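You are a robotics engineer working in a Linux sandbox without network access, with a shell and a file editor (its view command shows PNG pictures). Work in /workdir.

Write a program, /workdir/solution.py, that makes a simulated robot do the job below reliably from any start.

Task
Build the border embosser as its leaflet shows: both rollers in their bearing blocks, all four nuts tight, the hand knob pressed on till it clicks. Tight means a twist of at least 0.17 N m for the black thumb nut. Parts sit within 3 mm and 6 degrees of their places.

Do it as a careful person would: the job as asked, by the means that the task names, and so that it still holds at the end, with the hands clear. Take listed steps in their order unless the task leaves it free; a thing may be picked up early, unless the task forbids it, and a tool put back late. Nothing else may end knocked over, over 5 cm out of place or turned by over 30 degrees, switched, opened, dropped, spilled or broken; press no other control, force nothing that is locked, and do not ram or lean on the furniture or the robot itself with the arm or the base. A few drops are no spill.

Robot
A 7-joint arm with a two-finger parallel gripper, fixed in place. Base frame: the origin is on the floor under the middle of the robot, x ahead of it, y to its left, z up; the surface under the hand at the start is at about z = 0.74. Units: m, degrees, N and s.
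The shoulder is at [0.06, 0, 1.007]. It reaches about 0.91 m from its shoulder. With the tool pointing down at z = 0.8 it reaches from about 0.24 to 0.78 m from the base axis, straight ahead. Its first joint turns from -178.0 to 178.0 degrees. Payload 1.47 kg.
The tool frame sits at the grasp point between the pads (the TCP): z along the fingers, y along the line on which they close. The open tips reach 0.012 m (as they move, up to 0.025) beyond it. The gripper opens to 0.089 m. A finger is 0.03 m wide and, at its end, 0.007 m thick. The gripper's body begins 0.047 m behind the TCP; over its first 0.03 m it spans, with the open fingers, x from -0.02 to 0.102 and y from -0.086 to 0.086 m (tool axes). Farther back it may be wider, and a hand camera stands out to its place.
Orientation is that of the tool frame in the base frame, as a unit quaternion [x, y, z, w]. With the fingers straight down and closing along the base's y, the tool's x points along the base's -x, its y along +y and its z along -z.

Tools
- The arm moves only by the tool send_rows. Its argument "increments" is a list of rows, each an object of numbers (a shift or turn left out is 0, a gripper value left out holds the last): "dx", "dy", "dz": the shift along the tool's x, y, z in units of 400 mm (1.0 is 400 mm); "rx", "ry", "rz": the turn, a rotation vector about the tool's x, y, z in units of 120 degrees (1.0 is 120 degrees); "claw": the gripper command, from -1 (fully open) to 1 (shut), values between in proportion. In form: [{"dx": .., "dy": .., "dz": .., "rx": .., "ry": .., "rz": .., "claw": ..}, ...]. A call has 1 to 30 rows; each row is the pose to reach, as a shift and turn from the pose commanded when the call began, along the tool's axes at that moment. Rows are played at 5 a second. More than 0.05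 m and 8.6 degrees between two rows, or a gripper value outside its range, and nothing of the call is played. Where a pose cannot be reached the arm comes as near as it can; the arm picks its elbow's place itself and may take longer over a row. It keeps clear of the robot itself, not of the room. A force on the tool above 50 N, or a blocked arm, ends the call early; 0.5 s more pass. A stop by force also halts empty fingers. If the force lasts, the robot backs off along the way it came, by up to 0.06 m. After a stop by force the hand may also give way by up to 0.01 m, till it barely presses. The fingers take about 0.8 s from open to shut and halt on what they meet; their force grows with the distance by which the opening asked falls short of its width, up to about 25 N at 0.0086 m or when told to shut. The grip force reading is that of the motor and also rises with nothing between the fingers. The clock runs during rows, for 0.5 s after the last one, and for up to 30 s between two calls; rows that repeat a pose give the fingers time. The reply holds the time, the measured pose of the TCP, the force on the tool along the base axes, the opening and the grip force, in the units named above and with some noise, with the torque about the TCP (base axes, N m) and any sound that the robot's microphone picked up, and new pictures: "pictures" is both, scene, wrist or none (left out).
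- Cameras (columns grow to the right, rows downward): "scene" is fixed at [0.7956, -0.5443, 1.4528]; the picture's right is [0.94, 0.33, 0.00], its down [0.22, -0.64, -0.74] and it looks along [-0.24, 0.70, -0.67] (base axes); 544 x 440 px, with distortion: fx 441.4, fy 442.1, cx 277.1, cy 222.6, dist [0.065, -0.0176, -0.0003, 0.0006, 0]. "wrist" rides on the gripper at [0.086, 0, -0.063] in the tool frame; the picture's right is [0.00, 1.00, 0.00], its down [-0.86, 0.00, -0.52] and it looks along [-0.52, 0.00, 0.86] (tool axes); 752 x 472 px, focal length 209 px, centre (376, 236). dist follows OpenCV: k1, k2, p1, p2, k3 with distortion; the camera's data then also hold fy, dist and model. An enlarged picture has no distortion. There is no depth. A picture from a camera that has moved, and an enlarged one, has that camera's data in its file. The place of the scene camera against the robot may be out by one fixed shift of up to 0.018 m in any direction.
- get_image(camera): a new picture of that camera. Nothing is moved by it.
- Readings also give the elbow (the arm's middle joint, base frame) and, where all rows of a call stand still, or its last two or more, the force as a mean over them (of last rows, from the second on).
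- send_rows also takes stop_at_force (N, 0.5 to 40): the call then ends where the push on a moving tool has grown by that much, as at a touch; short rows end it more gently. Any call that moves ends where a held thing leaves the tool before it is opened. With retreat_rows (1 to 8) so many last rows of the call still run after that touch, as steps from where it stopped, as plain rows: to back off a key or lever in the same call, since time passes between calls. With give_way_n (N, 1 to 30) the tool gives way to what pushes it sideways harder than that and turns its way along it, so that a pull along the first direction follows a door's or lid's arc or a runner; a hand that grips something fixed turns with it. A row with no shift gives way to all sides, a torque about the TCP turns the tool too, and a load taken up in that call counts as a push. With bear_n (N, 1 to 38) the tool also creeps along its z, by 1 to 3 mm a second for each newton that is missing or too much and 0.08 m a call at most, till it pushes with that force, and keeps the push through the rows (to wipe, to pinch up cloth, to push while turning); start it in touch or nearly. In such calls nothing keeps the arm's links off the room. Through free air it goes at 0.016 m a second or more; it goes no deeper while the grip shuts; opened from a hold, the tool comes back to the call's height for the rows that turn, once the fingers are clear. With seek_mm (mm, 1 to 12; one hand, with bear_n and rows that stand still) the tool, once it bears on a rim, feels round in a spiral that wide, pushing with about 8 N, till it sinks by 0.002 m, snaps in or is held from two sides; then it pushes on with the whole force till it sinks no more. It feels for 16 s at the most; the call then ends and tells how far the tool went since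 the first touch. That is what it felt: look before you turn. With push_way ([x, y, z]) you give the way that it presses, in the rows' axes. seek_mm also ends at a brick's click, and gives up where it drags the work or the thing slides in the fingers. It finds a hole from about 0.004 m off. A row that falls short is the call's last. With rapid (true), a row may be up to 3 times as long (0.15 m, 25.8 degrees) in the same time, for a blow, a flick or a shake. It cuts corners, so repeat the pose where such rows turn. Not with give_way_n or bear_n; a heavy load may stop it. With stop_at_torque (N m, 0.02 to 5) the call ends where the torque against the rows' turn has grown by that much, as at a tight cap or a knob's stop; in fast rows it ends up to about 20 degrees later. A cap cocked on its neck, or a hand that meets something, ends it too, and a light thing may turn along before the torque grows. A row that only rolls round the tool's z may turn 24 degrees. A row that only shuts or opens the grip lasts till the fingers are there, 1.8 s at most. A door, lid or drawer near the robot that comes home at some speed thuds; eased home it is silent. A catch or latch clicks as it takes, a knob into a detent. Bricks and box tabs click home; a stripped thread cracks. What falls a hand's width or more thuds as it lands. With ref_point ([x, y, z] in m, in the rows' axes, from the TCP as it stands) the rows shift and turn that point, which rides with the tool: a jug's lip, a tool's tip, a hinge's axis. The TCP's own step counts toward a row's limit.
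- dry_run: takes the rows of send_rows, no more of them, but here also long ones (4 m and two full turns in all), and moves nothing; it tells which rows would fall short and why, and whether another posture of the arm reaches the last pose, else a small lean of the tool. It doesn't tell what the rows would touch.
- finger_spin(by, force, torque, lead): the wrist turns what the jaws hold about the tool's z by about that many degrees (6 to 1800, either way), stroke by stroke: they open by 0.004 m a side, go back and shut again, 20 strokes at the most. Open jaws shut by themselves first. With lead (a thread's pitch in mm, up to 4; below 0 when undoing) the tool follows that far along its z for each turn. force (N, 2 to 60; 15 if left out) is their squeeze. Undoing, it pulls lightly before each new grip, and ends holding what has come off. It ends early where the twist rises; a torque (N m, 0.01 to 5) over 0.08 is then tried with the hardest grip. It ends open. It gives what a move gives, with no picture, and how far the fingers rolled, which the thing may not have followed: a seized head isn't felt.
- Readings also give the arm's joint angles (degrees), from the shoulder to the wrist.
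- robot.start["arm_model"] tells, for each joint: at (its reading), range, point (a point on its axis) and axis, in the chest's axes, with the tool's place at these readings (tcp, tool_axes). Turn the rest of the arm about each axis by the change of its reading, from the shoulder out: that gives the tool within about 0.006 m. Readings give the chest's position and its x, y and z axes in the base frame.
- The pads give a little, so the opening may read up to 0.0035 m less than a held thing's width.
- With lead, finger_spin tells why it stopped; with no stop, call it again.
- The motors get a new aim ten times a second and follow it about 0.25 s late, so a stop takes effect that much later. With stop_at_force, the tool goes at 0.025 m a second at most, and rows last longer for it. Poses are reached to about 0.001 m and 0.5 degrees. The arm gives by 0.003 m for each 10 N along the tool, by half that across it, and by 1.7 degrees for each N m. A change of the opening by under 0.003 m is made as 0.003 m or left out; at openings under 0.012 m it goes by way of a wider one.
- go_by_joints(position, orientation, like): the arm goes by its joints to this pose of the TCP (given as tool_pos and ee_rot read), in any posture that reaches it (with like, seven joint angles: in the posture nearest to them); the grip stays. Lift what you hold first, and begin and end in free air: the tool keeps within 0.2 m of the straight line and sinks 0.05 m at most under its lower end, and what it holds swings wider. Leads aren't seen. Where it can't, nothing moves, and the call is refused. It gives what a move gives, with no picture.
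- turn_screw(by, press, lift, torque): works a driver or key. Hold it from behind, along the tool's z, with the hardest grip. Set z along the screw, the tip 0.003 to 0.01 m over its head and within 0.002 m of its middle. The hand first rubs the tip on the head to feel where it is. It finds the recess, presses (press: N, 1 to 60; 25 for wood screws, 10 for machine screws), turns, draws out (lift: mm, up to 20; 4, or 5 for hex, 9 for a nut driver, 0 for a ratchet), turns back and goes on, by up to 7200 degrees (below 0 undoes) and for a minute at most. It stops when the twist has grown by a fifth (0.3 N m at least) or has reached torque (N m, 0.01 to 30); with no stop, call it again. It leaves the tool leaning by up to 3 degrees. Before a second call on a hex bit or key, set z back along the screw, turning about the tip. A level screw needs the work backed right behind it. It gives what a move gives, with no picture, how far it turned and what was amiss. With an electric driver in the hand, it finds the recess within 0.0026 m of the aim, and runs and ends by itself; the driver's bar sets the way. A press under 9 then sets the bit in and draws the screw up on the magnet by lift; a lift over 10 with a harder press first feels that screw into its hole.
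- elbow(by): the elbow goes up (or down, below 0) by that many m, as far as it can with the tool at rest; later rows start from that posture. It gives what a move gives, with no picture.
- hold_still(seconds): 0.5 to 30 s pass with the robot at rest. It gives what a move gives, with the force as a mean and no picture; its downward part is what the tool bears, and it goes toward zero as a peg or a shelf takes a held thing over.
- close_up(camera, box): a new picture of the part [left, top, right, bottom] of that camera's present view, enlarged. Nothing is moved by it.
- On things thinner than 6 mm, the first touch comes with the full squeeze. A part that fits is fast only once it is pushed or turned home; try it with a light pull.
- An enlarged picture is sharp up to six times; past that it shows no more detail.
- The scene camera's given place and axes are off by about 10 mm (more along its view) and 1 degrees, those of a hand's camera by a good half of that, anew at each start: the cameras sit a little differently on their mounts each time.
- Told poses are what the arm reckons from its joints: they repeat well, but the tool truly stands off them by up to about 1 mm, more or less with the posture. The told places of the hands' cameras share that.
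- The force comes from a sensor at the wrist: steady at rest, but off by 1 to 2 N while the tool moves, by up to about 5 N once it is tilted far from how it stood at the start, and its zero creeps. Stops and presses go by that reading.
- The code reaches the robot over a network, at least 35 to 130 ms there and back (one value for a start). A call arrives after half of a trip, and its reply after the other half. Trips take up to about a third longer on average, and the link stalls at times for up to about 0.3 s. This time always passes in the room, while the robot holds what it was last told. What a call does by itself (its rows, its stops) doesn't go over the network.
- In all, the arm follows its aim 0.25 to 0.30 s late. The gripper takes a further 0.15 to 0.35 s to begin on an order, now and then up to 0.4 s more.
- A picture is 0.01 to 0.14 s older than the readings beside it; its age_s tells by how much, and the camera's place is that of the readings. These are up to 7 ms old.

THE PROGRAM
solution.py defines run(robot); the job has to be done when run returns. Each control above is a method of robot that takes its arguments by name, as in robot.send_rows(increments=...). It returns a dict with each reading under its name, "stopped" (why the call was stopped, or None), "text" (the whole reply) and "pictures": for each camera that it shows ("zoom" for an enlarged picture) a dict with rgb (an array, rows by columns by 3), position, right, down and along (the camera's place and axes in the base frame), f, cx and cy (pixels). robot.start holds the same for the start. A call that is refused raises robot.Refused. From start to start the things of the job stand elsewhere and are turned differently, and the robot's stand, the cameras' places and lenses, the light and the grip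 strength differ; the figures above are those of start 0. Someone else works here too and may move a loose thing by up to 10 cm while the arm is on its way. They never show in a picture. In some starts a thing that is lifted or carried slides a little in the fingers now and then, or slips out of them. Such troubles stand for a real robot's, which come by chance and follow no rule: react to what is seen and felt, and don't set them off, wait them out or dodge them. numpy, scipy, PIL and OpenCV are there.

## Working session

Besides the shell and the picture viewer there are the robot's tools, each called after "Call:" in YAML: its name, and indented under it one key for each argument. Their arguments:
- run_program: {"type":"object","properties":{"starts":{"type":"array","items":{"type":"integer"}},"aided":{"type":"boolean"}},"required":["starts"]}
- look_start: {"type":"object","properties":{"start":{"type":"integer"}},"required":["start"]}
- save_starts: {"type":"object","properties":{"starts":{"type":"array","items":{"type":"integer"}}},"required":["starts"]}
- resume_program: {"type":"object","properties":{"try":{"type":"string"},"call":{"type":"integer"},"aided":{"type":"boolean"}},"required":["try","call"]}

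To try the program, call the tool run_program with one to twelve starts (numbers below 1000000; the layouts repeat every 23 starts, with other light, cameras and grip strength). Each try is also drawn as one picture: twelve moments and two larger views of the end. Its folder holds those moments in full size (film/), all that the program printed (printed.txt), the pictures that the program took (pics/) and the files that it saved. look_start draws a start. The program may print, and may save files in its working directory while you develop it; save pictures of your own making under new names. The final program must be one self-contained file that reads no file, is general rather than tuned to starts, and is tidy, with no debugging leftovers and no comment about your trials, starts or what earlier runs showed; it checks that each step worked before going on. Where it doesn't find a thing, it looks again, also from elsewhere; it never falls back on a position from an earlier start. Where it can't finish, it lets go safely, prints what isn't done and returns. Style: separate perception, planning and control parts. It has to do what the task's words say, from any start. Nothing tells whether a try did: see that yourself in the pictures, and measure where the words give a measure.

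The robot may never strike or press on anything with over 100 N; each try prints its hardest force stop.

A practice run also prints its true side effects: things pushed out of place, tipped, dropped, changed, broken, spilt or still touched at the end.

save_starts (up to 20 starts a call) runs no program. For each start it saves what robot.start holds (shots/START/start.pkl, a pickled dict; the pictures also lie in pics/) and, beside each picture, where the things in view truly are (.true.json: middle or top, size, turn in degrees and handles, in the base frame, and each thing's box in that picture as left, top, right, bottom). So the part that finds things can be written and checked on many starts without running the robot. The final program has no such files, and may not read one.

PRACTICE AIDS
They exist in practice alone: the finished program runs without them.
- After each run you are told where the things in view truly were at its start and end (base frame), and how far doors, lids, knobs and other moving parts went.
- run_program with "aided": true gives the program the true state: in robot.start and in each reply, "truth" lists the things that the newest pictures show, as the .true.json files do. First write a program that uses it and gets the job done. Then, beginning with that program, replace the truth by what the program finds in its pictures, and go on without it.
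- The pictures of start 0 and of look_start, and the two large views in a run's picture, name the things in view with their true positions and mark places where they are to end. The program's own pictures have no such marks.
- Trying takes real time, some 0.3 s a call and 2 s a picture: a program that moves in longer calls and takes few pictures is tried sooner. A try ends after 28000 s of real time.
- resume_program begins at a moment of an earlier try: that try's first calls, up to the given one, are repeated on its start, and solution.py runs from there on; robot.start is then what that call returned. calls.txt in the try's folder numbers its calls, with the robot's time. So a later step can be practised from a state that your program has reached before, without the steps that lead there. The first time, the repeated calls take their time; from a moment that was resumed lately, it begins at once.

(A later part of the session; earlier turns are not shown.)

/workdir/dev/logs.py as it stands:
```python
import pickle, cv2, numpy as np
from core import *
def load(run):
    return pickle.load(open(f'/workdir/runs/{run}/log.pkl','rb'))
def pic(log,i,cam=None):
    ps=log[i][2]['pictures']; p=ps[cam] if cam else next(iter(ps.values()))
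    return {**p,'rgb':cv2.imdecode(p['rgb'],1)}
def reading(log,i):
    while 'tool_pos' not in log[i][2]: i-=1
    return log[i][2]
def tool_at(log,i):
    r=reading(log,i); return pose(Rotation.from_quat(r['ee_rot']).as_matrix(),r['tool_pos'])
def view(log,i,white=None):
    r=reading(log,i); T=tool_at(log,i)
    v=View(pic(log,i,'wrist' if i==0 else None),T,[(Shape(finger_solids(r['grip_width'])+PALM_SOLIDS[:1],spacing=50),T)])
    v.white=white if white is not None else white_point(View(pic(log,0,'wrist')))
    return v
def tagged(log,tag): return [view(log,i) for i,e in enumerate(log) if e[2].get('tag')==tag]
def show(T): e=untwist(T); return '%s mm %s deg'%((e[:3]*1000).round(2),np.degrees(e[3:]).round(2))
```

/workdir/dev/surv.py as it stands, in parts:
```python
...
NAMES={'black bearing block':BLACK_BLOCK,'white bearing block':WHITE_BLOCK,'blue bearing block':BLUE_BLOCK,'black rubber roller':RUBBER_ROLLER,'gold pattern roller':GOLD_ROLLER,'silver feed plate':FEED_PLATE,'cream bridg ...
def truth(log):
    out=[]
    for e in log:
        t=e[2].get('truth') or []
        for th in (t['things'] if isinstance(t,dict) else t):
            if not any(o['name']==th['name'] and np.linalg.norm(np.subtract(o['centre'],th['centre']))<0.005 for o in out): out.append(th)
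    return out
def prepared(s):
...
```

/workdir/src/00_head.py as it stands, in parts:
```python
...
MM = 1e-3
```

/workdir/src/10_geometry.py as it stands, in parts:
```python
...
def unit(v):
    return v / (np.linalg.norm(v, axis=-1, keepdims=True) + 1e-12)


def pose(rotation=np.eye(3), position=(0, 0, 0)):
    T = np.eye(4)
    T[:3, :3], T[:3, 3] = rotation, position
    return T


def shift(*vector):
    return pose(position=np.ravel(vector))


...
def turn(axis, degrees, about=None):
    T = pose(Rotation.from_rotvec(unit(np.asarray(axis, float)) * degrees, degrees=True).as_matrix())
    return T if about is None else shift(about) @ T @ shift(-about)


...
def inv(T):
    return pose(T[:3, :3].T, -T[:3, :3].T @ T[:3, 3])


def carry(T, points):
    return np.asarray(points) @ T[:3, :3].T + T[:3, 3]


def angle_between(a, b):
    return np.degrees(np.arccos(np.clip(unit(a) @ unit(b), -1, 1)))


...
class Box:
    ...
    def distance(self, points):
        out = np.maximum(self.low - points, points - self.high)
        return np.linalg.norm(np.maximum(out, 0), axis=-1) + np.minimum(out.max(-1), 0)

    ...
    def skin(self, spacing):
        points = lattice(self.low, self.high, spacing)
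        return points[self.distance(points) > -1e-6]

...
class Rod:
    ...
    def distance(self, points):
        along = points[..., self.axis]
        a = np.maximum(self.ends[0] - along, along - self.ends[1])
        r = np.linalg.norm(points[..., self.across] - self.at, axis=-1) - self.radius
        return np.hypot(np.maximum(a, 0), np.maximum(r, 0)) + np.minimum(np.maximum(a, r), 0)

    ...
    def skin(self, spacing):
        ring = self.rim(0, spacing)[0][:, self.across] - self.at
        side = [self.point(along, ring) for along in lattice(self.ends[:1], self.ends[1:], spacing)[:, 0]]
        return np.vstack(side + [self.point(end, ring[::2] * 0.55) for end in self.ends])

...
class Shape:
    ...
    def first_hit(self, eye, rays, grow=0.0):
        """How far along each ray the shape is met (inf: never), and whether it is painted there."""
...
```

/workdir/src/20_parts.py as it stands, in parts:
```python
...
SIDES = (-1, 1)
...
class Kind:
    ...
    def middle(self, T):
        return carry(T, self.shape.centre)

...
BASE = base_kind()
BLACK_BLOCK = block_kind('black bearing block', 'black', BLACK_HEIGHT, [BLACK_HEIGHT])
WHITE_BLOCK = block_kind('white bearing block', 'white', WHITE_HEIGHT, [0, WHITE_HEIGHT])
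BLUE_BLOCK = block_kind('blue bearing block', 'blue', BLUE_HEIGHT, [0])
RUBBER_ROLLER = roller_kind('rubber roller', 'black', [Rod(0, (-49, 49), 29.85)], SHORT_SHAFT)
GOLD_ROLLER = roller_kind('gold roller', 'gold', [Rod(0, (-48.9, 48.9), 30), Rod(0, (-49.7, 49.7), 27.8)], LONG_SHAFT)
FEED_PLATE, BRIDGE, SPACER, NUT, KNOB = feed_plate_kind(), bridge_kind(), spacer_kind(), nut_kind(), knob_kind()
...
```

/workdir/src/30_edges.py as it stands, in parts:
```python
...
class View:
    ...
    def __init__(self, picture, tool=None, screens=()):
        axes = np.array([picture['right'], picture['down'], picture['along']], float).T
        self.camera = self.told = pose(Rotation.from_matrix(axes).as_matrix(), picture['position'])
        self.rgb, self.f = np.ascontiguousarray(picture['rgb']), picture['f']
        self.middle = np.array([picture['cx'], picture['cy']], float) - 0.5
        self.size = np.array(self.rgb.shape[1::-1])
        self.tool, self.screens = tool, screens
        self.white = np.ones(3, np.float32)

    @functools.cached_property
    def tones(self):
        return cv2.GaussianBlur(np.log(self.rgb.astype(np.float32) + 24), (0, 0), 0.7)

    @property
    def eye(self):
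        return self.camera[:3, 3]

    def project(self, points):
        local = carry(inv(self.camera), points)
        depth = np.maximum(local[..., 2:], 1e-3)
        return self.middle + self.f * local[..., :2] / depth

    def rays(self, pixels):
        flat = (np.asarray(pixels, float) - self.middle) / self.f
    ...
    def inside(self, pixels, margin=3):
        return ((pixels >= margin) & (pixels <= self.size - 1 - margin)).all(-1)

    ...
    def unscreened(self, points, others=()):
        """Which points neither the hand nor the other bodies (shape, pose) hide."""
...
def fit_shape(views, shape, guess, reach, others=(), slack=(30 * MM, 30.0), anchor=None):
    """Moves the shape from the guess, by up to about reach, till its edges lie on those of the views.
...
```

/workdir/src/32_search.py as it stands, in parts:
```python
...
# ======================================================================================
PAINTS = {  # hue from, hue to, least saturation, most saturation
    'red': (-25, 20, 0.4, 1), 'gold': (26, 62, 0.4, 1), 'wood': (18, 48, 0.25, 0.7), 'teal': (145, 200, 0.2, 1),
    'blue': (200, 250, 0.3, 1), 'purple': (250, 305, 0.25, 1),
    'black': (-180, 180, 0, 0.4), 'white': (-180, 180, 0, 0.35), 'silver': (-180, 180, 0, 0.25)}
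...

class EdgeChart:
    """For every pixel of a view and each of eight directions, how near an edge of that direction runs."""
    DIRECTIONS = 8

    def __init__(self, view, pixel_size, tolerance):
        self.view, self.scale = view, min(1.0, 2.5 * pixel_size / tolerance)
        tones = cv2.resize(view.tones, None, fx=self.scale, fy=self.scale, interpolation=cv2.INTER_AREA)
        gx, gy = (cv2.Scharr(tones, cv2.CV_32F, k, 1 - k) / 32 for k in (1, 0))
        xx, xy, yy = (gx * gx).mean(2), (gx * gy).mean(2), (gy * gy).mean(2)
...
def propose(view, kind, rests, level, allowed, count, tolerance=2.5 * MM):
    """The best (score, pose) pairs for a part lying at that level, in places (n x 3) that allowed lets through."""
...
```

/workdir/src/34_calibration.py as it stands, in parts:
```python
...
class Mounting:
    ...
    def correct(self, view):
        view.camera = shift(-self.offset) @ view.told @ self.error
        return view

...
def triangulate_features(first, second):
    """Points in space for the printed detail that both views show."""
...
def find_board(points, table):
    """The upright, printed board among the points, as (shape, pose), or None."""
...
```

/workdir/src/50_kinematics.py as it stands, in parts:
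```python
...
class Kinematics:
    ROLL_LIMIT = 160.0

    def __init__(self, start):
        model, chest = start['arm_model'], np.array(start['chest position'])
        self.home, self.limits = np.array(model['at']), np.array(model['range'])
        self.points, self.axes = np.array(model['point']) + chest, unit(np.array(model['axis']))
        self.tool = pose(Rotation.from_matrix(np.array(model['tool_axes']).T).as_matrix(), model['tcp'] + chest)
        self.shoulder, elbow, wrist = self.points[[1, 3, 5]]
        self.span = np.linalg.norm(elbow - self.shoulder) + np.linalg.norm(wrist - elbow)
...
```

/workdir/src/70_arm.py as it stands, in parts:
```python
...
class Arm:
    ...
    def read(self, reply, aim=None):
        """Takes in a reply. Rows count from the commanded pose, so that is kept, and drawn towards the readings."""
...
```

View /workdir/view/m.png

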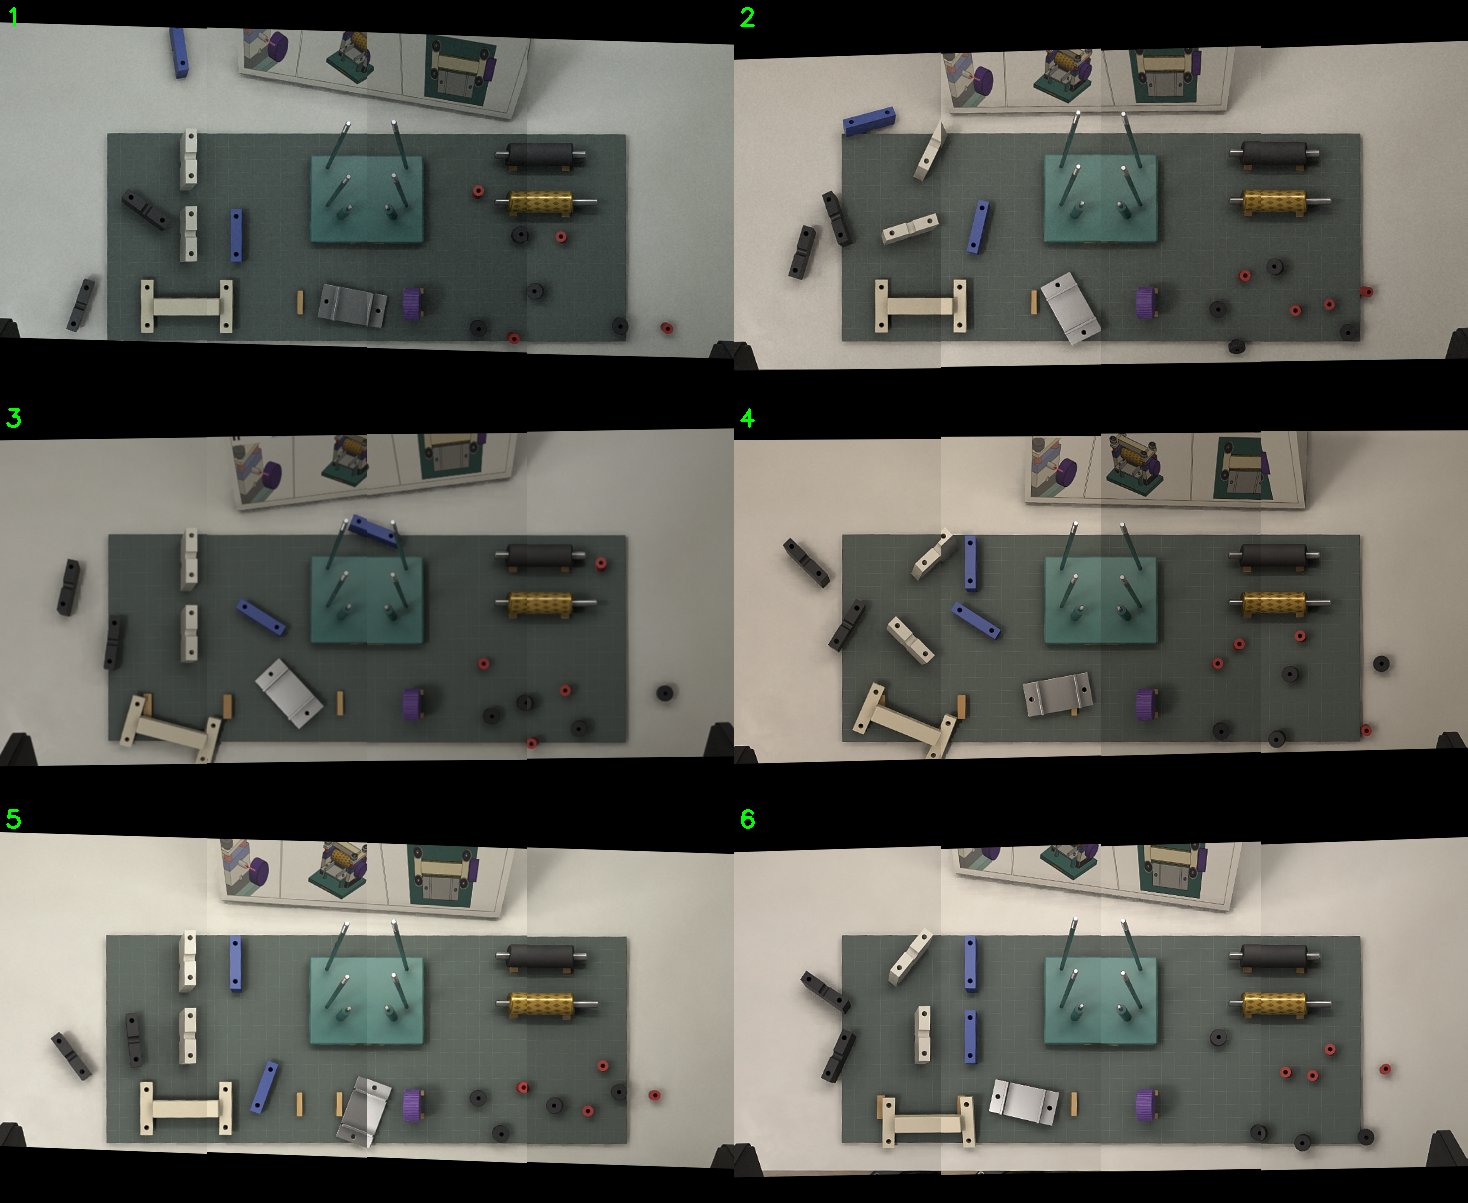

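View /workdir/view/m2.png

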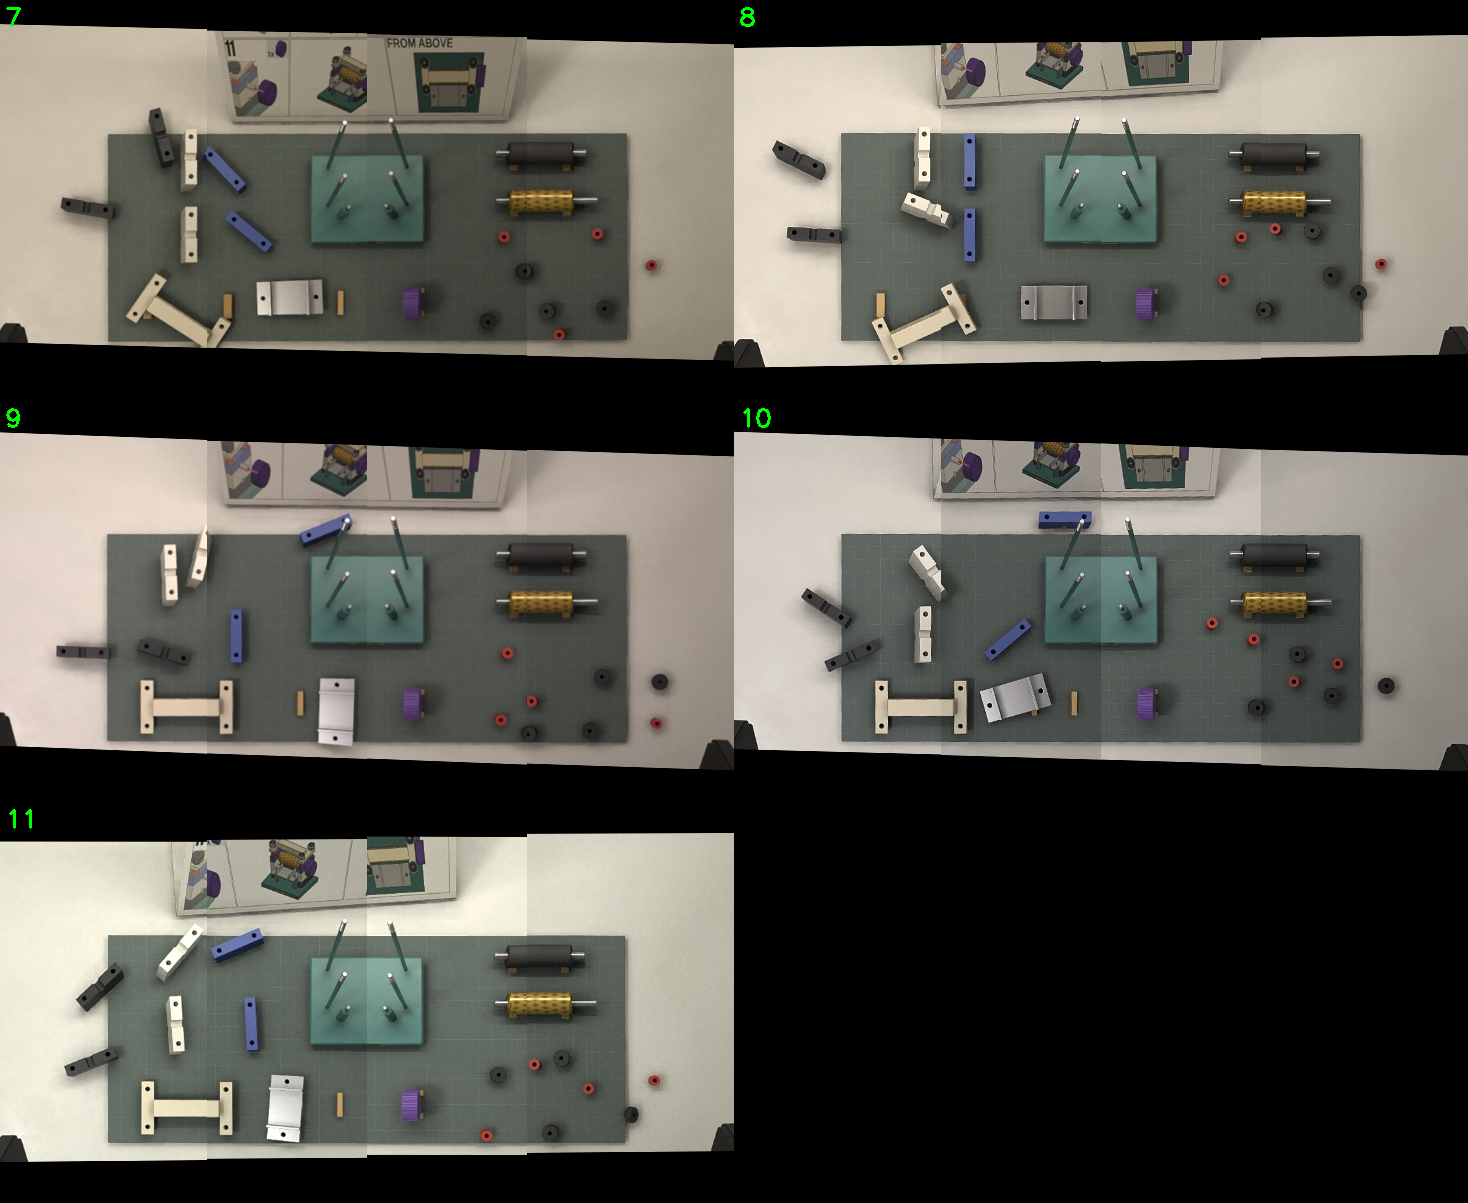

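```bash
cd /workdir/dev; cat > t2.py <<'E'
from surv import *
import time,sys
for s in range(12):
    log,m,B=prepared(s)
    t=[m.correct(v) for v in tagged(log,'tile')]
    v0=view(log,0)
    px=v0.rgb.reshape(-1,3).astype(np.float32); px=px[px.max(1)<250]
    W=np.median(px[px.sum(1)>=np.percentile(px.sum(1),75)],axis=0)
    row={}
    for th in truth(log):
        k=NAMES[th['name']]
        top=np.array(th['centre'])
        for v in t:
            u=v.project(top[None])
            if v.inside(u,20)[0]:
                x,y=u[0].astype(int); patch=v.rgb[y-6:y+7,x-6:x+7].reshape(-1,3)/W
                row.setdefault(k.name.split()[0],[]).append(np.median(patch.max(1)))
    print(s,W,' '.join('%s %.2f-%.2f'%(k,min(v),max(v)) for k,v in row.items()))
E
python3 t2.py
```

```text
0 [216. 196. 177.] black 0.22-0.32 white 0.88-0.96 blue 0.55-0.80 rubber 0.26-0.27 gold 0.62-0.63 feed 0.45-0.65 bridge 0.96-1.09 spacer 0.38-0.68 thumb 0.18-0.32
1 [163. 167. 160.] black 0.22-0.32 white 0.78-1.01 blue 0.66-0.84 rubber 0.25-0.31 gold 0.58-0.72 feed 0.51-0.68 bridge 0.99-1.06 spacer 0.39-0.82 thumb 0.18-0.35
2 [175. 169. 160.] black 0.16-0.28 white 0.51-1.15 blue 0.28-0.89 rubber 0.26-0.29 gold 0.67-0.73 feed 0.49-1.30 bridge 1.01-1.22 spacer 0.40-0.68 thumb 0.20-0.35
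3 [142. 139. 130.] black 0.19-0.30 white 0.92-1.06 blue 0.76-0.92 rubber 0.28-0.33 gold 0.70-0.79 feed 0.51-1.28 bridge 1.08-1.18 spacer 0.42-0.79 thumb 0.18-0.38
4 [166. 155. 141.] black 0.23-0.33 white 0.97-1.23 blue 0.81-1.01 rubber 0.28-0.33 gold 0.66-0.79 feed 0.55-1.26 bridge 1.09-1.24 spacer 0.39-0.79 thumb 0.21-0.39
5 [216. 210. 194.] black 0.24-0.27 white 0.87-1.04 blue 0.66-0.92 rubber 0.30-0.30 gold 0.68-0.70 feed 0.56-1.23 bridge 1.01-1.12 spacer 0.42-0.72 thumb 0.21-0.34
6 [190. 181. 170.] black 0.14-0.32 white 0.51-1.17 blue 0.79-0.99 rubber 0.32-0.34 gold 0.76-0.77 feed 0.54-1.24 bridge 1.01-1.18 spacer 0.53-0.82 thumb 0.24-0.37
7 [174. 165. 149.] black 0.28-0.34 white 0.96-1.12 blue 0.76-0.95 rubber 0.27-0.32 gold 0.65-0.74 feed 0.54-1.09 bridge 1.13-1.13 spacer 0.44-0.79 thumb 0.19-0.36
8 [182. 173. 159.] black 0.33-0.39 white 1.11-1.40 blue 0.51-1.10 rubber 0.31-0.35 gold 0.75-0.80 feed 0.64-1.42 bridge 1.21-1.23 spacer 0.45-0.89 thumb 0.24-0.35
9 [183. 170. 159.] black 0.27-0.36 white 0.92-1.39 blue 0.68-1.05 rubber 0.26-0.26 gold 0.63-0.64 feed 0.58-1.22 bridge 1.15-1.22 spacer 0.42-0.72 thumb 0.22-0.29
10 [202. 195. 186.] black 0.26-0.30 white 0.80-0.99 blue 0.68-0.86 rubber 0.26-0.28 gold 0.63-0.67 feed 0.53-1.19 bridge 0.97-1.04 spacer 0.36-0.81 thumb 0.21-0.25
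11 [199. 196. 180.] black 0.16-0.37 white 0.49-1.35 blue 0.42-1.08 rubber 0.32-0.34 gold 0.72-0.77 feed 0.61-1.23 bridge 1.15-1.19 spacer 0.26-0.87 thumb 0.20-0.32
```

```bash
cd /workdir; python3 - <<'E'
import re
p='src/32_search.py'; s=open(p).read()
a=s.index('PAINTS = {'); b=s.index('class EdgeChart')
s=s[:a]+'''PAINTS = {  # ranges of hue, saturation and brightness, the last against the table's
    'red': ((-25, 20), (0.4, 1), (0.1, 9)), 'gold': ((26, 62), (0.4, 1), (0.1, 9)),
    'wood': ((18, 48), (0.25, 0.7), (0.35, 9)), 'teal': ((145, 200), (0.2, 1), (0.1, 9)),
    'blue': ((200, 250), (0.3, 1), (0.1, 9)), 'purple': ((250, 305), (0.25, 1), (0.1, 9)),
    'black': ((0, 360), (0, 0.4), (0, 0.55)), 'white': ((0, 360), (0, 0.35), (0.42, 9)),
    'silver': ((0, 360), (0, 0.25), (0.33, 9))}


def white_point(view):
    """The colour of the light, taken from the bright parts of a wide picture."""
    pixels = view.rgb.reshape(-1, 3).astype(np.float32)
    pixels = pixels[pixels.max(1) < 250]
    return np.median(pixels[pixels.sum(1) >= np.percentile(pixels.sum(1), 75)], axis=0)


def paint_mask(view, paint):
    hue, saturation, value = cv2.split(view.colours)
    (first, last), (palest, purest), (darkest, brightest) = PAINTS[paint]
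    return (((hue - first) % 360 <= last - first) & (saturation >= palest) & (saturation <= purest)
            & (value >= darkest) & (value <= brightest))


def paint_share(view, kind, T, others=()):
    """How many points on the part's painted faces show in the view, and how many of them in its paint."""
    points = kind.shape.skin[::max(1, len(kind.shape.skin) // 150)]
    points = kind.shape.centre + (points - kind.shape.centre) * 0.9
    eye = carry(inv(T), view.eye)
    along, painted = kind.shape.first_hit(eye, points - eye)
    hits = carry(T, (eye + (points - eye) * np.minimum(along, 9)[:, None])[painted & (along < 9)])
    u, v = view.project(hits[view.inside(view.project(hits)) & view.unscreened(hits, others)]).round().astype(int).T
    return len(u), paint_mask(view, kind.paint)[v, u].sum()


'''+s[b:]
open(p,'w').write(s)
p='src/30_edges.py'; s=open(p).read()
s=s.replace('''        self.white = np.ones(3, np.float32)
''','''        self.white = np.full(3, 180, np.float32)
''').replace('''    @property
    def eye(self):''','''    @functools.cached_property
    def colours(self):
        """Hue, saturation and brightness, with the light's own colour taken out."""
        return cv2.cvtColor(cv2.blur(self.rgb, (3, 3)) / self.white, cv2.COLOR_RGB2HSV)

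    @property
    def eye(self):''')
open(p,'w').write(s)
p='src/50_kinematics.py'; s=open(p).read()
s=s.replace('ROLL_LIMIT = 160.0','ROLL_LIMIT = 140.0'); open(p,'w').write(s)
E
cd dev; cat > t3.py <<'E'
from surv import *
import time,sys
COUNT={BLACK_BLOCK:2,WHITE_BLOCK:2,BLUE_BLOCK:2,RUBBER_ROLLER:1,GOLD_ROLLER:1,FEED_PLATE:1,BRIDGE:1,SPACER:4,NUT:4,KNOB:1}
for s in map(int,sys.argv[1:]):
    log,m,B=prepared(s)
    t=[m.correct(v) for v in tagged(log,'tile')]
    tr=truth(log)
    def allowed(p):
        q=carry(inv(B),p); return BASE.shape.distance(q)>0.004
    for k,n in COUNT.items():
        t0=time.time(); out=[]
        for j,v in enumerate(t):
            for sc,T in propose(v,k,[0],0.745,allowed,n+2):
                c=k.middle(T); d=[np.linalg.norm((c-th['centre'])[:2]) for th in tr if NAMES[th['name']] is k]
                out.append('%d:%.2f%s'%(j,sc,'*%.0f'%(min(d)*1000) if d and min(d)<0.015 else ''))
        print(s,k.name,'%.1fs'%(time.time()-t0),' '.join(out))
E
python3 t3.py 0 3 8
```

```text
0 black bearing block 2.9s 0:0.62*4 0:0.54*2 0:0.42 0:0.39 1:0.77*2 1:0.74*5 1:0.51 1:0.50 2:0.60 2:0.43 2:0.40 2:0.39 3:0.35 3:0.28 3:0.28 3:0.27
0 white bearing block 3.1s 0:0.79*1 0:0.72*1 0:0.67 0:0.53*12 1:0.70*2 1:0.65*3 1:0.65 1:0.49 2:0.40 2:0.40 2:0.38 2:0.38 3:0.31 3:0.29 3:0.29 3:0.26
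0 blue bearing block 1.4s 0:0.76*6 0:0.70*2 0:0.34 0:0.33*15 1:0.75*6 1:0.74*1 1:0.37 1:0.36 2:0.69*3 2:0.47*8 2:0.35*12 2:0.31 3:0.23 3:0.22 3:0.21 3:0.20
0 rubber roller 4.2s 0:0.52 0:0.52 0:0.37 1:0.46 1:0.43 1:0.42 2:0.53*3 2:0.47 2:0.42 3:0.46*0 3:0.35 3:0.35
0 gold roller 1.7s 0:0.19 0:0.15 0:0.14 1:0.34 1:0.23 1:0.22 2:0.51*1 2:0.41 2:0.28*3 3:0.57*1 3:0.46 3:0.36*1
0 feed plate 3.9s 0:0.36*11 0:0.34 0:0.31 1:0.49*3 1:0.34 1:0.33 2:0.57*4 2:0.52 2:0.42 3:0.44 3:0.35 3:0.34
0 bridge 4.6s 0:0.79*3 0:0.39 0:0.36*15 1:0.77*5 1:0.48*10 1:0.37 2:0.28 2:0.27 2:0.25 3:0.27 3:0.26 3:0.26
0 spacer 1.2s 1:0.81*1 1:0.79*2 1:0.35*12 1:0.35*12 2:0.80*0 2:0.75*2 2:0.73*1 2:0.73*2 2:0.22*13 2:0.10 3:0.75*1 3:0.72*2 3:0.63*2 3:0.63*0 3:0.17*11 3:0.08*12
0 thumb nut 1.3s 0:0.48 0:0.46 0:0.39 0:0.37 0:0.36 0:0.33 1:0.72 1:0.71*1 1:0.40 1:0.39 1:0.37 1:0.36 2:0.80 2:0.70*1 2:0.68 2:0.64*0 2:0.39 2:0.36 3:0.83 3:0.69 3:0.62*1 3:0.60*2 3:0.37 3:0.35
0 hand knob 1.5s 0:0.47 0:0.44 0:0.44 1:0.53 1:0.52 1:0.35 2:0.56 2:0.52 2:0.37 3:0.65 3:0.57 3:0.40
3 black bearing block 2.8s 0:0.54*2 0:0.52*0 0:0.33 0:0.32*13 1:0.69*2 1:0.59*4 1:0.41 1:0.34 2:0.34 2:0.32 2:0.32 2:0.31 3:0.41 3:0.37 3:0.33 3:0.31
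3 white bearing block 3.1s 0:0.66*2 0:0.62*1 0:0.45 0:0.36 1:0.66*3 1:0.59*3 1:0.38 1:0.33 2:0.32 2:0.31 2:0.30 2:0.30 3:0.41 3:0.35 3:0.32 3:0.31
3 blue bearing block 1.5s 0:0.54*0 0:0.39*2 0:0.24 0:0.23*13 1:0.65*2 1:0.55*1 1:0.36 1:0.30*12 2:0.59*2 2:0.56*4 2:0.36*13 2:0.34*13 3:0.64*4 3:0.43*10 3:0.39 3:0.28
3 rubber roller 4.1s 0:0.42 0:0.31 0:0.30 1:0.34 1:0.33 1:0.30 2:0.43*2 2:0.34 2:0.33 3:0.52*2 3:0.34 3:0.32
3 gold roller 2.1s 0:0.22 0:0.19 0:0.19 1:0.25 1:0.21 1:0.19 2:0.51*2 2:0.37 2:0.30*2 3:0.46*2 3:0.41 3:0.33*12
3 feed plate 4.4s 0:0.51*5 0:0.33 0:0.30 1:0.62*0 1:0.36 1:0.35 2:0.73*5 2:0.43 2:0.36 3:0.32 3:0.30 3:0.28
3 bridge 5.6s 0:0.65*2 0:0.36 0:0.32 1:0.39*4 1:0.28 1:0.26 2:0.24 2:0.24 2:0.23 3:0.26 3:0.22 3:0.22
3 spacer 1.3s 1:0.74*1 1:0.62*2 1:0.28*12 1:0.23*12 1:0.19*13 2:0.70*0 2:0.64*1 2:0.64*1 2:0.60*2 2:0.25*13 2:0.16*13 3:0.68*2 3:0.64*3 3:0.61*2 3:0.59*3 3:0.06*14
3 thumb nut 1.4s 0:0.39 0:0.38 0:0.30 0:0.30 0:0.27 0:0.27 1:0.60*1 1:0.55*2 1:0.36 1:0.30 1:0.28 1:0.28 2:0.69 2:0.46*1 2:0.44 2:0.44*0 2:0.27 2:0.26 3:0.76 3:0.54*2 3:0.52*2 3:0.48 3:0.36 3:0.29
3 hand knob 1.6s 0:0.34 0:0.34 0:0.34 1:0.47 1:0.46 1:0.29 2:0.52 2:0.49 2:0.34 3:0.60 3:0.50 3:0.35
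8 black bearing block 2.9s 0:0.60*1 0:0.58*1 0:0.36 0:0.33 1:0.71*3 1:0.65*2 1:0.44*10 1:0.40 2:0.33 2:0.30 2:0.30 2:0.30 3:0.32 3:0.28 3:0.28 3:0.28
8 white bearing block 3.5s 0:0.72*2 0:0.64*3 0:0.42 0:0.39 1:0.67*2 1:0.60*3 1:0.49 1:0.45 2:0.35*5 2:0.35 2:0.32 2:0.32 3:0.35 3:0.34 3:0.30 3:0.30
8 blue bearing block 1.4s 0:0.73*2 0:0.65*3 0:0.38*12 0:0.36*12 1:0.69*1 1:0.67*3 1:0.41*14 1:0.41*13 2:0.70*2 2:0.69*2 2:0.35*14 2:0.34*10
8 rubber roller 3.9s 0:0.46 0:0.37 0:0.36 1:0.35 1:0.33 1:0.30 2:0.53*1 2:0.36 2:0.33 3:0.57*1 3:0.38 3:0.36
8 gold roller 1.7s 0:0.21 0:0.21 0:0.20 1:0.23 1:0.21 1:0.19 2:0.55*0 2:0.45 2:0.31*3 3:0.54*2 3:0.44 3:0.32*1
8 feed plate 4.3s 0:0.71*8 0:0.45*4 0:0.40 1:0.73*1 1:0.44 1:0.39 2:0.64*5 2:0.55*9 2:0.48 3:0.31 3:0.31 3:0.31
8 bridge 5.9s 0:0.54*2 0:0.35 0:0.30 1:0.53*3 1:0.33 1:0.32 2:0.28 2:0.27 2:0.26*10 3:0.25 3:0.24 3:0.23
8 spacer 1.3s 1:0.77*2 1:0.76*3 1:0.27*10 1:0.23*10 2:0.77*3 2:0.74*1 2:0.73*1 2:0.66*2 2:0.27 3:0.69*2 3:0.68*1 3:0.67*1 3:0.67*1 3:0.20*11
8 thumb nut 1.5s 0:0.43 0:0.39 0:0.39 0:0.30 0:0.30 0:0.29 1:0.52 1:0.35 1:0.34 1:0.33 1:0.33 1:0.32 2:0.78 2:0.69*0 2:0.67*0 2:0.64 2:0.29 2:0.28 3:0.70 3:0.62 3:0.61*2 3:0.60*2 3:0.34 3:0.31
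8 hand knob 1.7s 0:0.32 0:0.32 0:0.31 1:0.51 1:0.50 1:0.29 2:0.51 2:0.49 2:0.37 3:0.62 3:0.52 3:0.35
```

```bash
cd /workdir; cat > src/36_finder.py <<'E'
# ======================================================================================
# Perception, part 4: telling the true parts from what only looks like them
# ======================================================================================
@dataclass(eq=False)
class Part:
    """A loose part, where it was last seen, and how well the pictures bore that out."""
    kind: Kind
    pose: np.ndarray
    belief: float = 1.0

    @property
    def body(self):
        return self.kind.shape, self.pose

    @property
    def middle(self):
        return self.kind.middle(self.pose)

    @property
    def points(self):
        return carry(self.pose, self.kind.shape.skin)

    def overlaps(self, other):
        if np.linalg.norm(self.middle - other.middle) > self.kind.shape.radius + other.kind.shape.radius:
            return False
        return any((b.kind.shape.distance(carry(inv(b.pose), a.points)) < 0.5 * MM).mean() > 0.15
                   for a, b in ((self, other), (other, self)))


def weigh(views, kind, fit, others=()):
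    """The part as fitted, believed in as far as both its edges and its paint show."""
    seen, painted = np.sum([paint_share(view, kind, fit.pose, others) for view in views], axis=0)
    return Part(kind, fit.pose, fit.support * min(1.0, painted / (0.75 * seen + 1)) * min(1.0, fit.share / 0.5))


def examine(views, kind, guess, eye, others=()):
    """Fits the part near a guess that was made from eye, trying other depths and, if in doubt, other tilts."""
    def best_of(starts):
        fits = [fit_shape(views, kind.shape, T, 3.5 * MM, others, slack=(8 * MM, 12)) for T in starts]
        return max((weigh(views, kind, fit, others) for fit in fits), key=lambda part: part.belief)

    middle = kind.middle(guess)
    views = [v for v in views if v.inside(v.project(middle), 0)]
    if not views:
        return Part(kind, guess, 0.0)
    part = best_of([shift(unit(eye - middle) * depth * MM) @ guess for depth in (-5, 1, 7)])
    if DOUBTFUL < part.belief < CERTAIN:
        tilt = min(25.0, np.degrees(6 * MM / kind.shape.radius) + 5)
        tilted = [turn(axis, s * tilt, part.middle) @ part.pose for axis in (X, Y) for s in SIDES]
        part = max(part, best_of(tilted), key=lambda part: part.belief)
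    return part


DOUBTFUL, LIKELY, CERTAIN = 0.25, 0.45, 0.7


def find_parts(views, kind, count, rests, level, allowed, others=()):
    """Up to count parts of the kind that the views may show, the likeliest first."""
    guesses = [(score, T, view) for view in views for score, T in propose(view, kind, rests, level, allowed, count + 2)]
    found = []
    for score, T, view in sorted(guesses, key=lambda guess: -guess[0])[:4 * count + 4]:
        if score > 0.3 and not any(p.belief > CERTAIN and p.overlaps(Part(kind, T)) for p in found):
            found.append(examine(views, kind, T, view.eye, others))
    return without_overlaps(found)


def without_overlaps(parts):
    kept = []
    for part in sorted(parts, key=lambda part: -part.belief):
        if not any(part.overlaps(other) for other in kept):
            kept.append(part)
    return kept
E
cd dev; cat > t3.py <<'E'
from surv import *
import time,sys
COUNT={BLACK_BLOCK:2,WHITE_BLOCK:2,BLUE_BLOCK:2,RUBBER_ROLLER:1,GOLD_ROLLER:1,FEED_PLATE:1,BRIDGE:1,SPACER:4,NUT:4,KNOB:1}
tag=sys.argv[1]
for s in map(int,sys.argv[2:]):
    log,m,B=prepared(s)
    t=[m.correct(v) for v in tagged(log,tag)]
    tr=truth(log)
    board=find_board(triangulate_features(*[m.correct(v) for v in tagged(log,'leaf')]),0.74)
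    def allowed(p):
        q=carry(inv(B),p); r=carry(inv(board[1]),p)
        return (BASE.shape.distance(q)>0.004)&((r[:,2]>0.003)|(r[:,0]<board[0].low[0])|(r[:,0]>board[0].high[0]))
    res=[]
    for k,n in COUNT.items():
        t0=time.time(); out=[]
        F=find_parts(t,k,n,[0],0.745,allowed,[(BASE.shape,B)])
        res+=F[:n]
        for i,p in enumerate(F[:n+2]):
            c=p.middle; d=[(np.linalg.norm(c-th['centre']),th['tilt']) for th in tr if NAMES[th['name']] is k]
            out.append(('| ' if i==n else '')+'%.2f%s'%(p.belief,'*%.1f(%d/%.0f)'%(min(d)[0]*1000,min(d)[1],angle_between(p.pose[:3,2],Z)) if d and min(d)[0]<0.015 else ''))
        print(s,k.name[:9],'%.0fs'%(time.time()-t0),' '.join(out))
    pickle.dump([(p.kind.name,p.pose,p.belief) for p in res],open(f'/tmp/found{s}.pkl','wb'))
E
(python3 t3.py tile 0 1 2 > /tmp/a.txt & python3 t3.py tile 3 4 7 > /tmp/b.txt; wait); cat /tmp/a.txt /tmp/b.txt
```

```text
0 black bea 5s 0.76*1.6(0/3) 0.75*1.3(0/1) | 0.31 0.29
0 white bea 5s 0.79*1.3(0/0) 0.75*0.4(0/1) | 0.54 0.43
0 blue bear 2s 0.75*1.0(0/1) 0.70*1.6(0/1)
0 rubber ro 7s 0.70*1.5(90/1) | 0.48 0.47
0 gold roll 4s 0.65*0.5(90/7)
0 feed plat 8s 0.72*0.6(13/12) | 0.44 0.40
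0 bridge 6s 0.71*0.5(0/1)
0 spacer 4s 0.72*1.5(0/1) 0.71*0.7(0/2) 0.70*0.6(0/2) 0.70*0.7(0/2)
0 thumb nut 7s 0.72 0.71*1.3(0/5) 0.70 0.67*1.2(0/2) | 0.48 0.47
0 hand knob 6s 0.67 | 0.09
1 black bea 7s 0.87*1.7(0/0) 0.81*1.2(0/1) | 0.48 0.35
1 white bea 6s 0.90*1.9(0/0) 0.89*1.2(0/0) | 0.56 0.50
1 blue bear 2s 0.89*1.5(0/0) 0.83*2.0(0/3)
1 rubber ro 8s 0.78*1.3(90/1) | 0.50 0.47
1 gold roll 3s 0.71*1.9(90/5)
1 feed plat 9s 0.77*2.6(7/7) | 0.46 0.31
1 bridge 8s 0.70*2.9(0/3) | 0.21 0.19
1 spacer 2s 0.83*1.4(0/2) 0.80*2.2(0/0) 0.78*2.0(0/1) 0.73*1.5(0/4)
1 thumb nut 6s 0.80 0.79 0.79*2.0(0/4) 0.79*2.7(0/1) | 0.51 0.49
1 hand knob 2s 0.76 | 0.08
2 black bea 7s 0.91*5.7(0/0) 0.88*5.4(15/15) | 0.57 0.54
2 white bea 7s 0.92*5.7(0/0) 0.91*5.5(0/0) | 0.57 0.52
2 blue bear 2s 0.88*4.8(11/11) 0.82*4.2(0/0)
2 rubber ro 7s 0.76*2.7(90/1) | 0.55 0.54
2 gold roll 3s 0.71*2.9(90/9)
2 feed plat 8s 0.78*3.9(10/10) | 0.50 0.49
2 bridge 7s 0.78*1.7(0/3)
2 spacer 3s 0.81*3.5(27/29) 0.79*3.4(0/1) 0.75*3.0(0/1) 0.74*4.1(0/5)
2 thumb nut 7s 0.79*3.5(0/2) 0.77*3.6(0/3) 0.73 0.59 | 0.55 0.50
2 hand knob 2s 0.76 | 0.07
3 black bea 6s 0.77*1.8(0/2) 0.71*2.4(0/0) | 0.36 0.35
3 white bea 6s 0.75*3.5(0/1) 0.74*3.3(0/1) | 0.47 0.44
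3 blue bear 7s 0.68*3.1(0/2) 0.62*2.6(0/7)
3 rubber ro 6s 0.75*2.2(90/0) | 0.47 0.32
3 gold roll 5s 0.67*2.1(90/16)
3 feed plat 9s 0.61*1.1(7/9) | 0.40 0.11
3 bridge 9s 0.68*1.5(9/10) | 0.27
3 spacer 3s 0.76*2.2(0/1) 0.74*2.1(0/1) 0.73*2.2(0/2) 0.70*2.2(0/2)
3 thumb nut 5s 0.76 0.72*2.6(0/1) 0.69 0.68*2.6(0/2) | 0.46 0.45
3 hand knob 5s 0.69 | 0.08
4 black bea 5s 0.88*2.3(0/1) 0.88*1.5(0/1) | 0.56 0.33
4 white bea 7s 0.92*2.7(0/0) 0.74*2.6(0/0) | 0.55 0.53
4 blue bear 2s 0.84*2.4(0/1) 0.83*2.9(0/1)
4 rubber ro 7s 0.79*1.7(90/0) | 0.51 0.45
4 gold roll 3s 0.72*2.1(90/8)
4 feed plat 8s 0.83*2.9(0/1) | 0.61*9.2(0/2) 0.34*14.8(0/6)
4 bridge 8s 0.86*1.9(11/11) | 0.21
4 spacer 3s 0.82*2.9(0/3) 0.78*2.9(0/2) 0.77*2.8(0/1) 0.73*3.0(0/5)
4 thumb nut 5s 0.83 0.82 0.81*3.3(0/2) 0.77*3.8(0/2) | 0.56 0.53
4 hand knob 2s 0.79 | 0.09
7 black bea 5s 0.77*1.5(0/1) 0.74*1.9(5/6) | 0.22 0.18
7 white bea 6s 0.81*1.3(0/0) 0.77*0.8(0/0) | 0.44 0.40
7 blue bear 2s 0.76*1.2(0/2) 0.73*0.8(0/0)
7 rubber ro 7s 0.71*1.6(90/1) | 0.48 0.43
7 gold roll 5s 0.68*1.1(90/4)
7 feed plat 10s 0.69*1.3(7/7) | 0.47
7 bridge 7s 0.75*1.0(11/11) | 0.31
7 spacer 3s 0.78*1.4(0/5) 0.75*2.4(0/6) 0.72*0.7(0/3) 0.71*0.9(0/1)
7 thumb nut 6s 0.74 0.73*1.6(0/6) 0.72 0.68*1.6(0/2) | 0.55 0.53
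7 hand knob 5s 0.69 | 0.06
```

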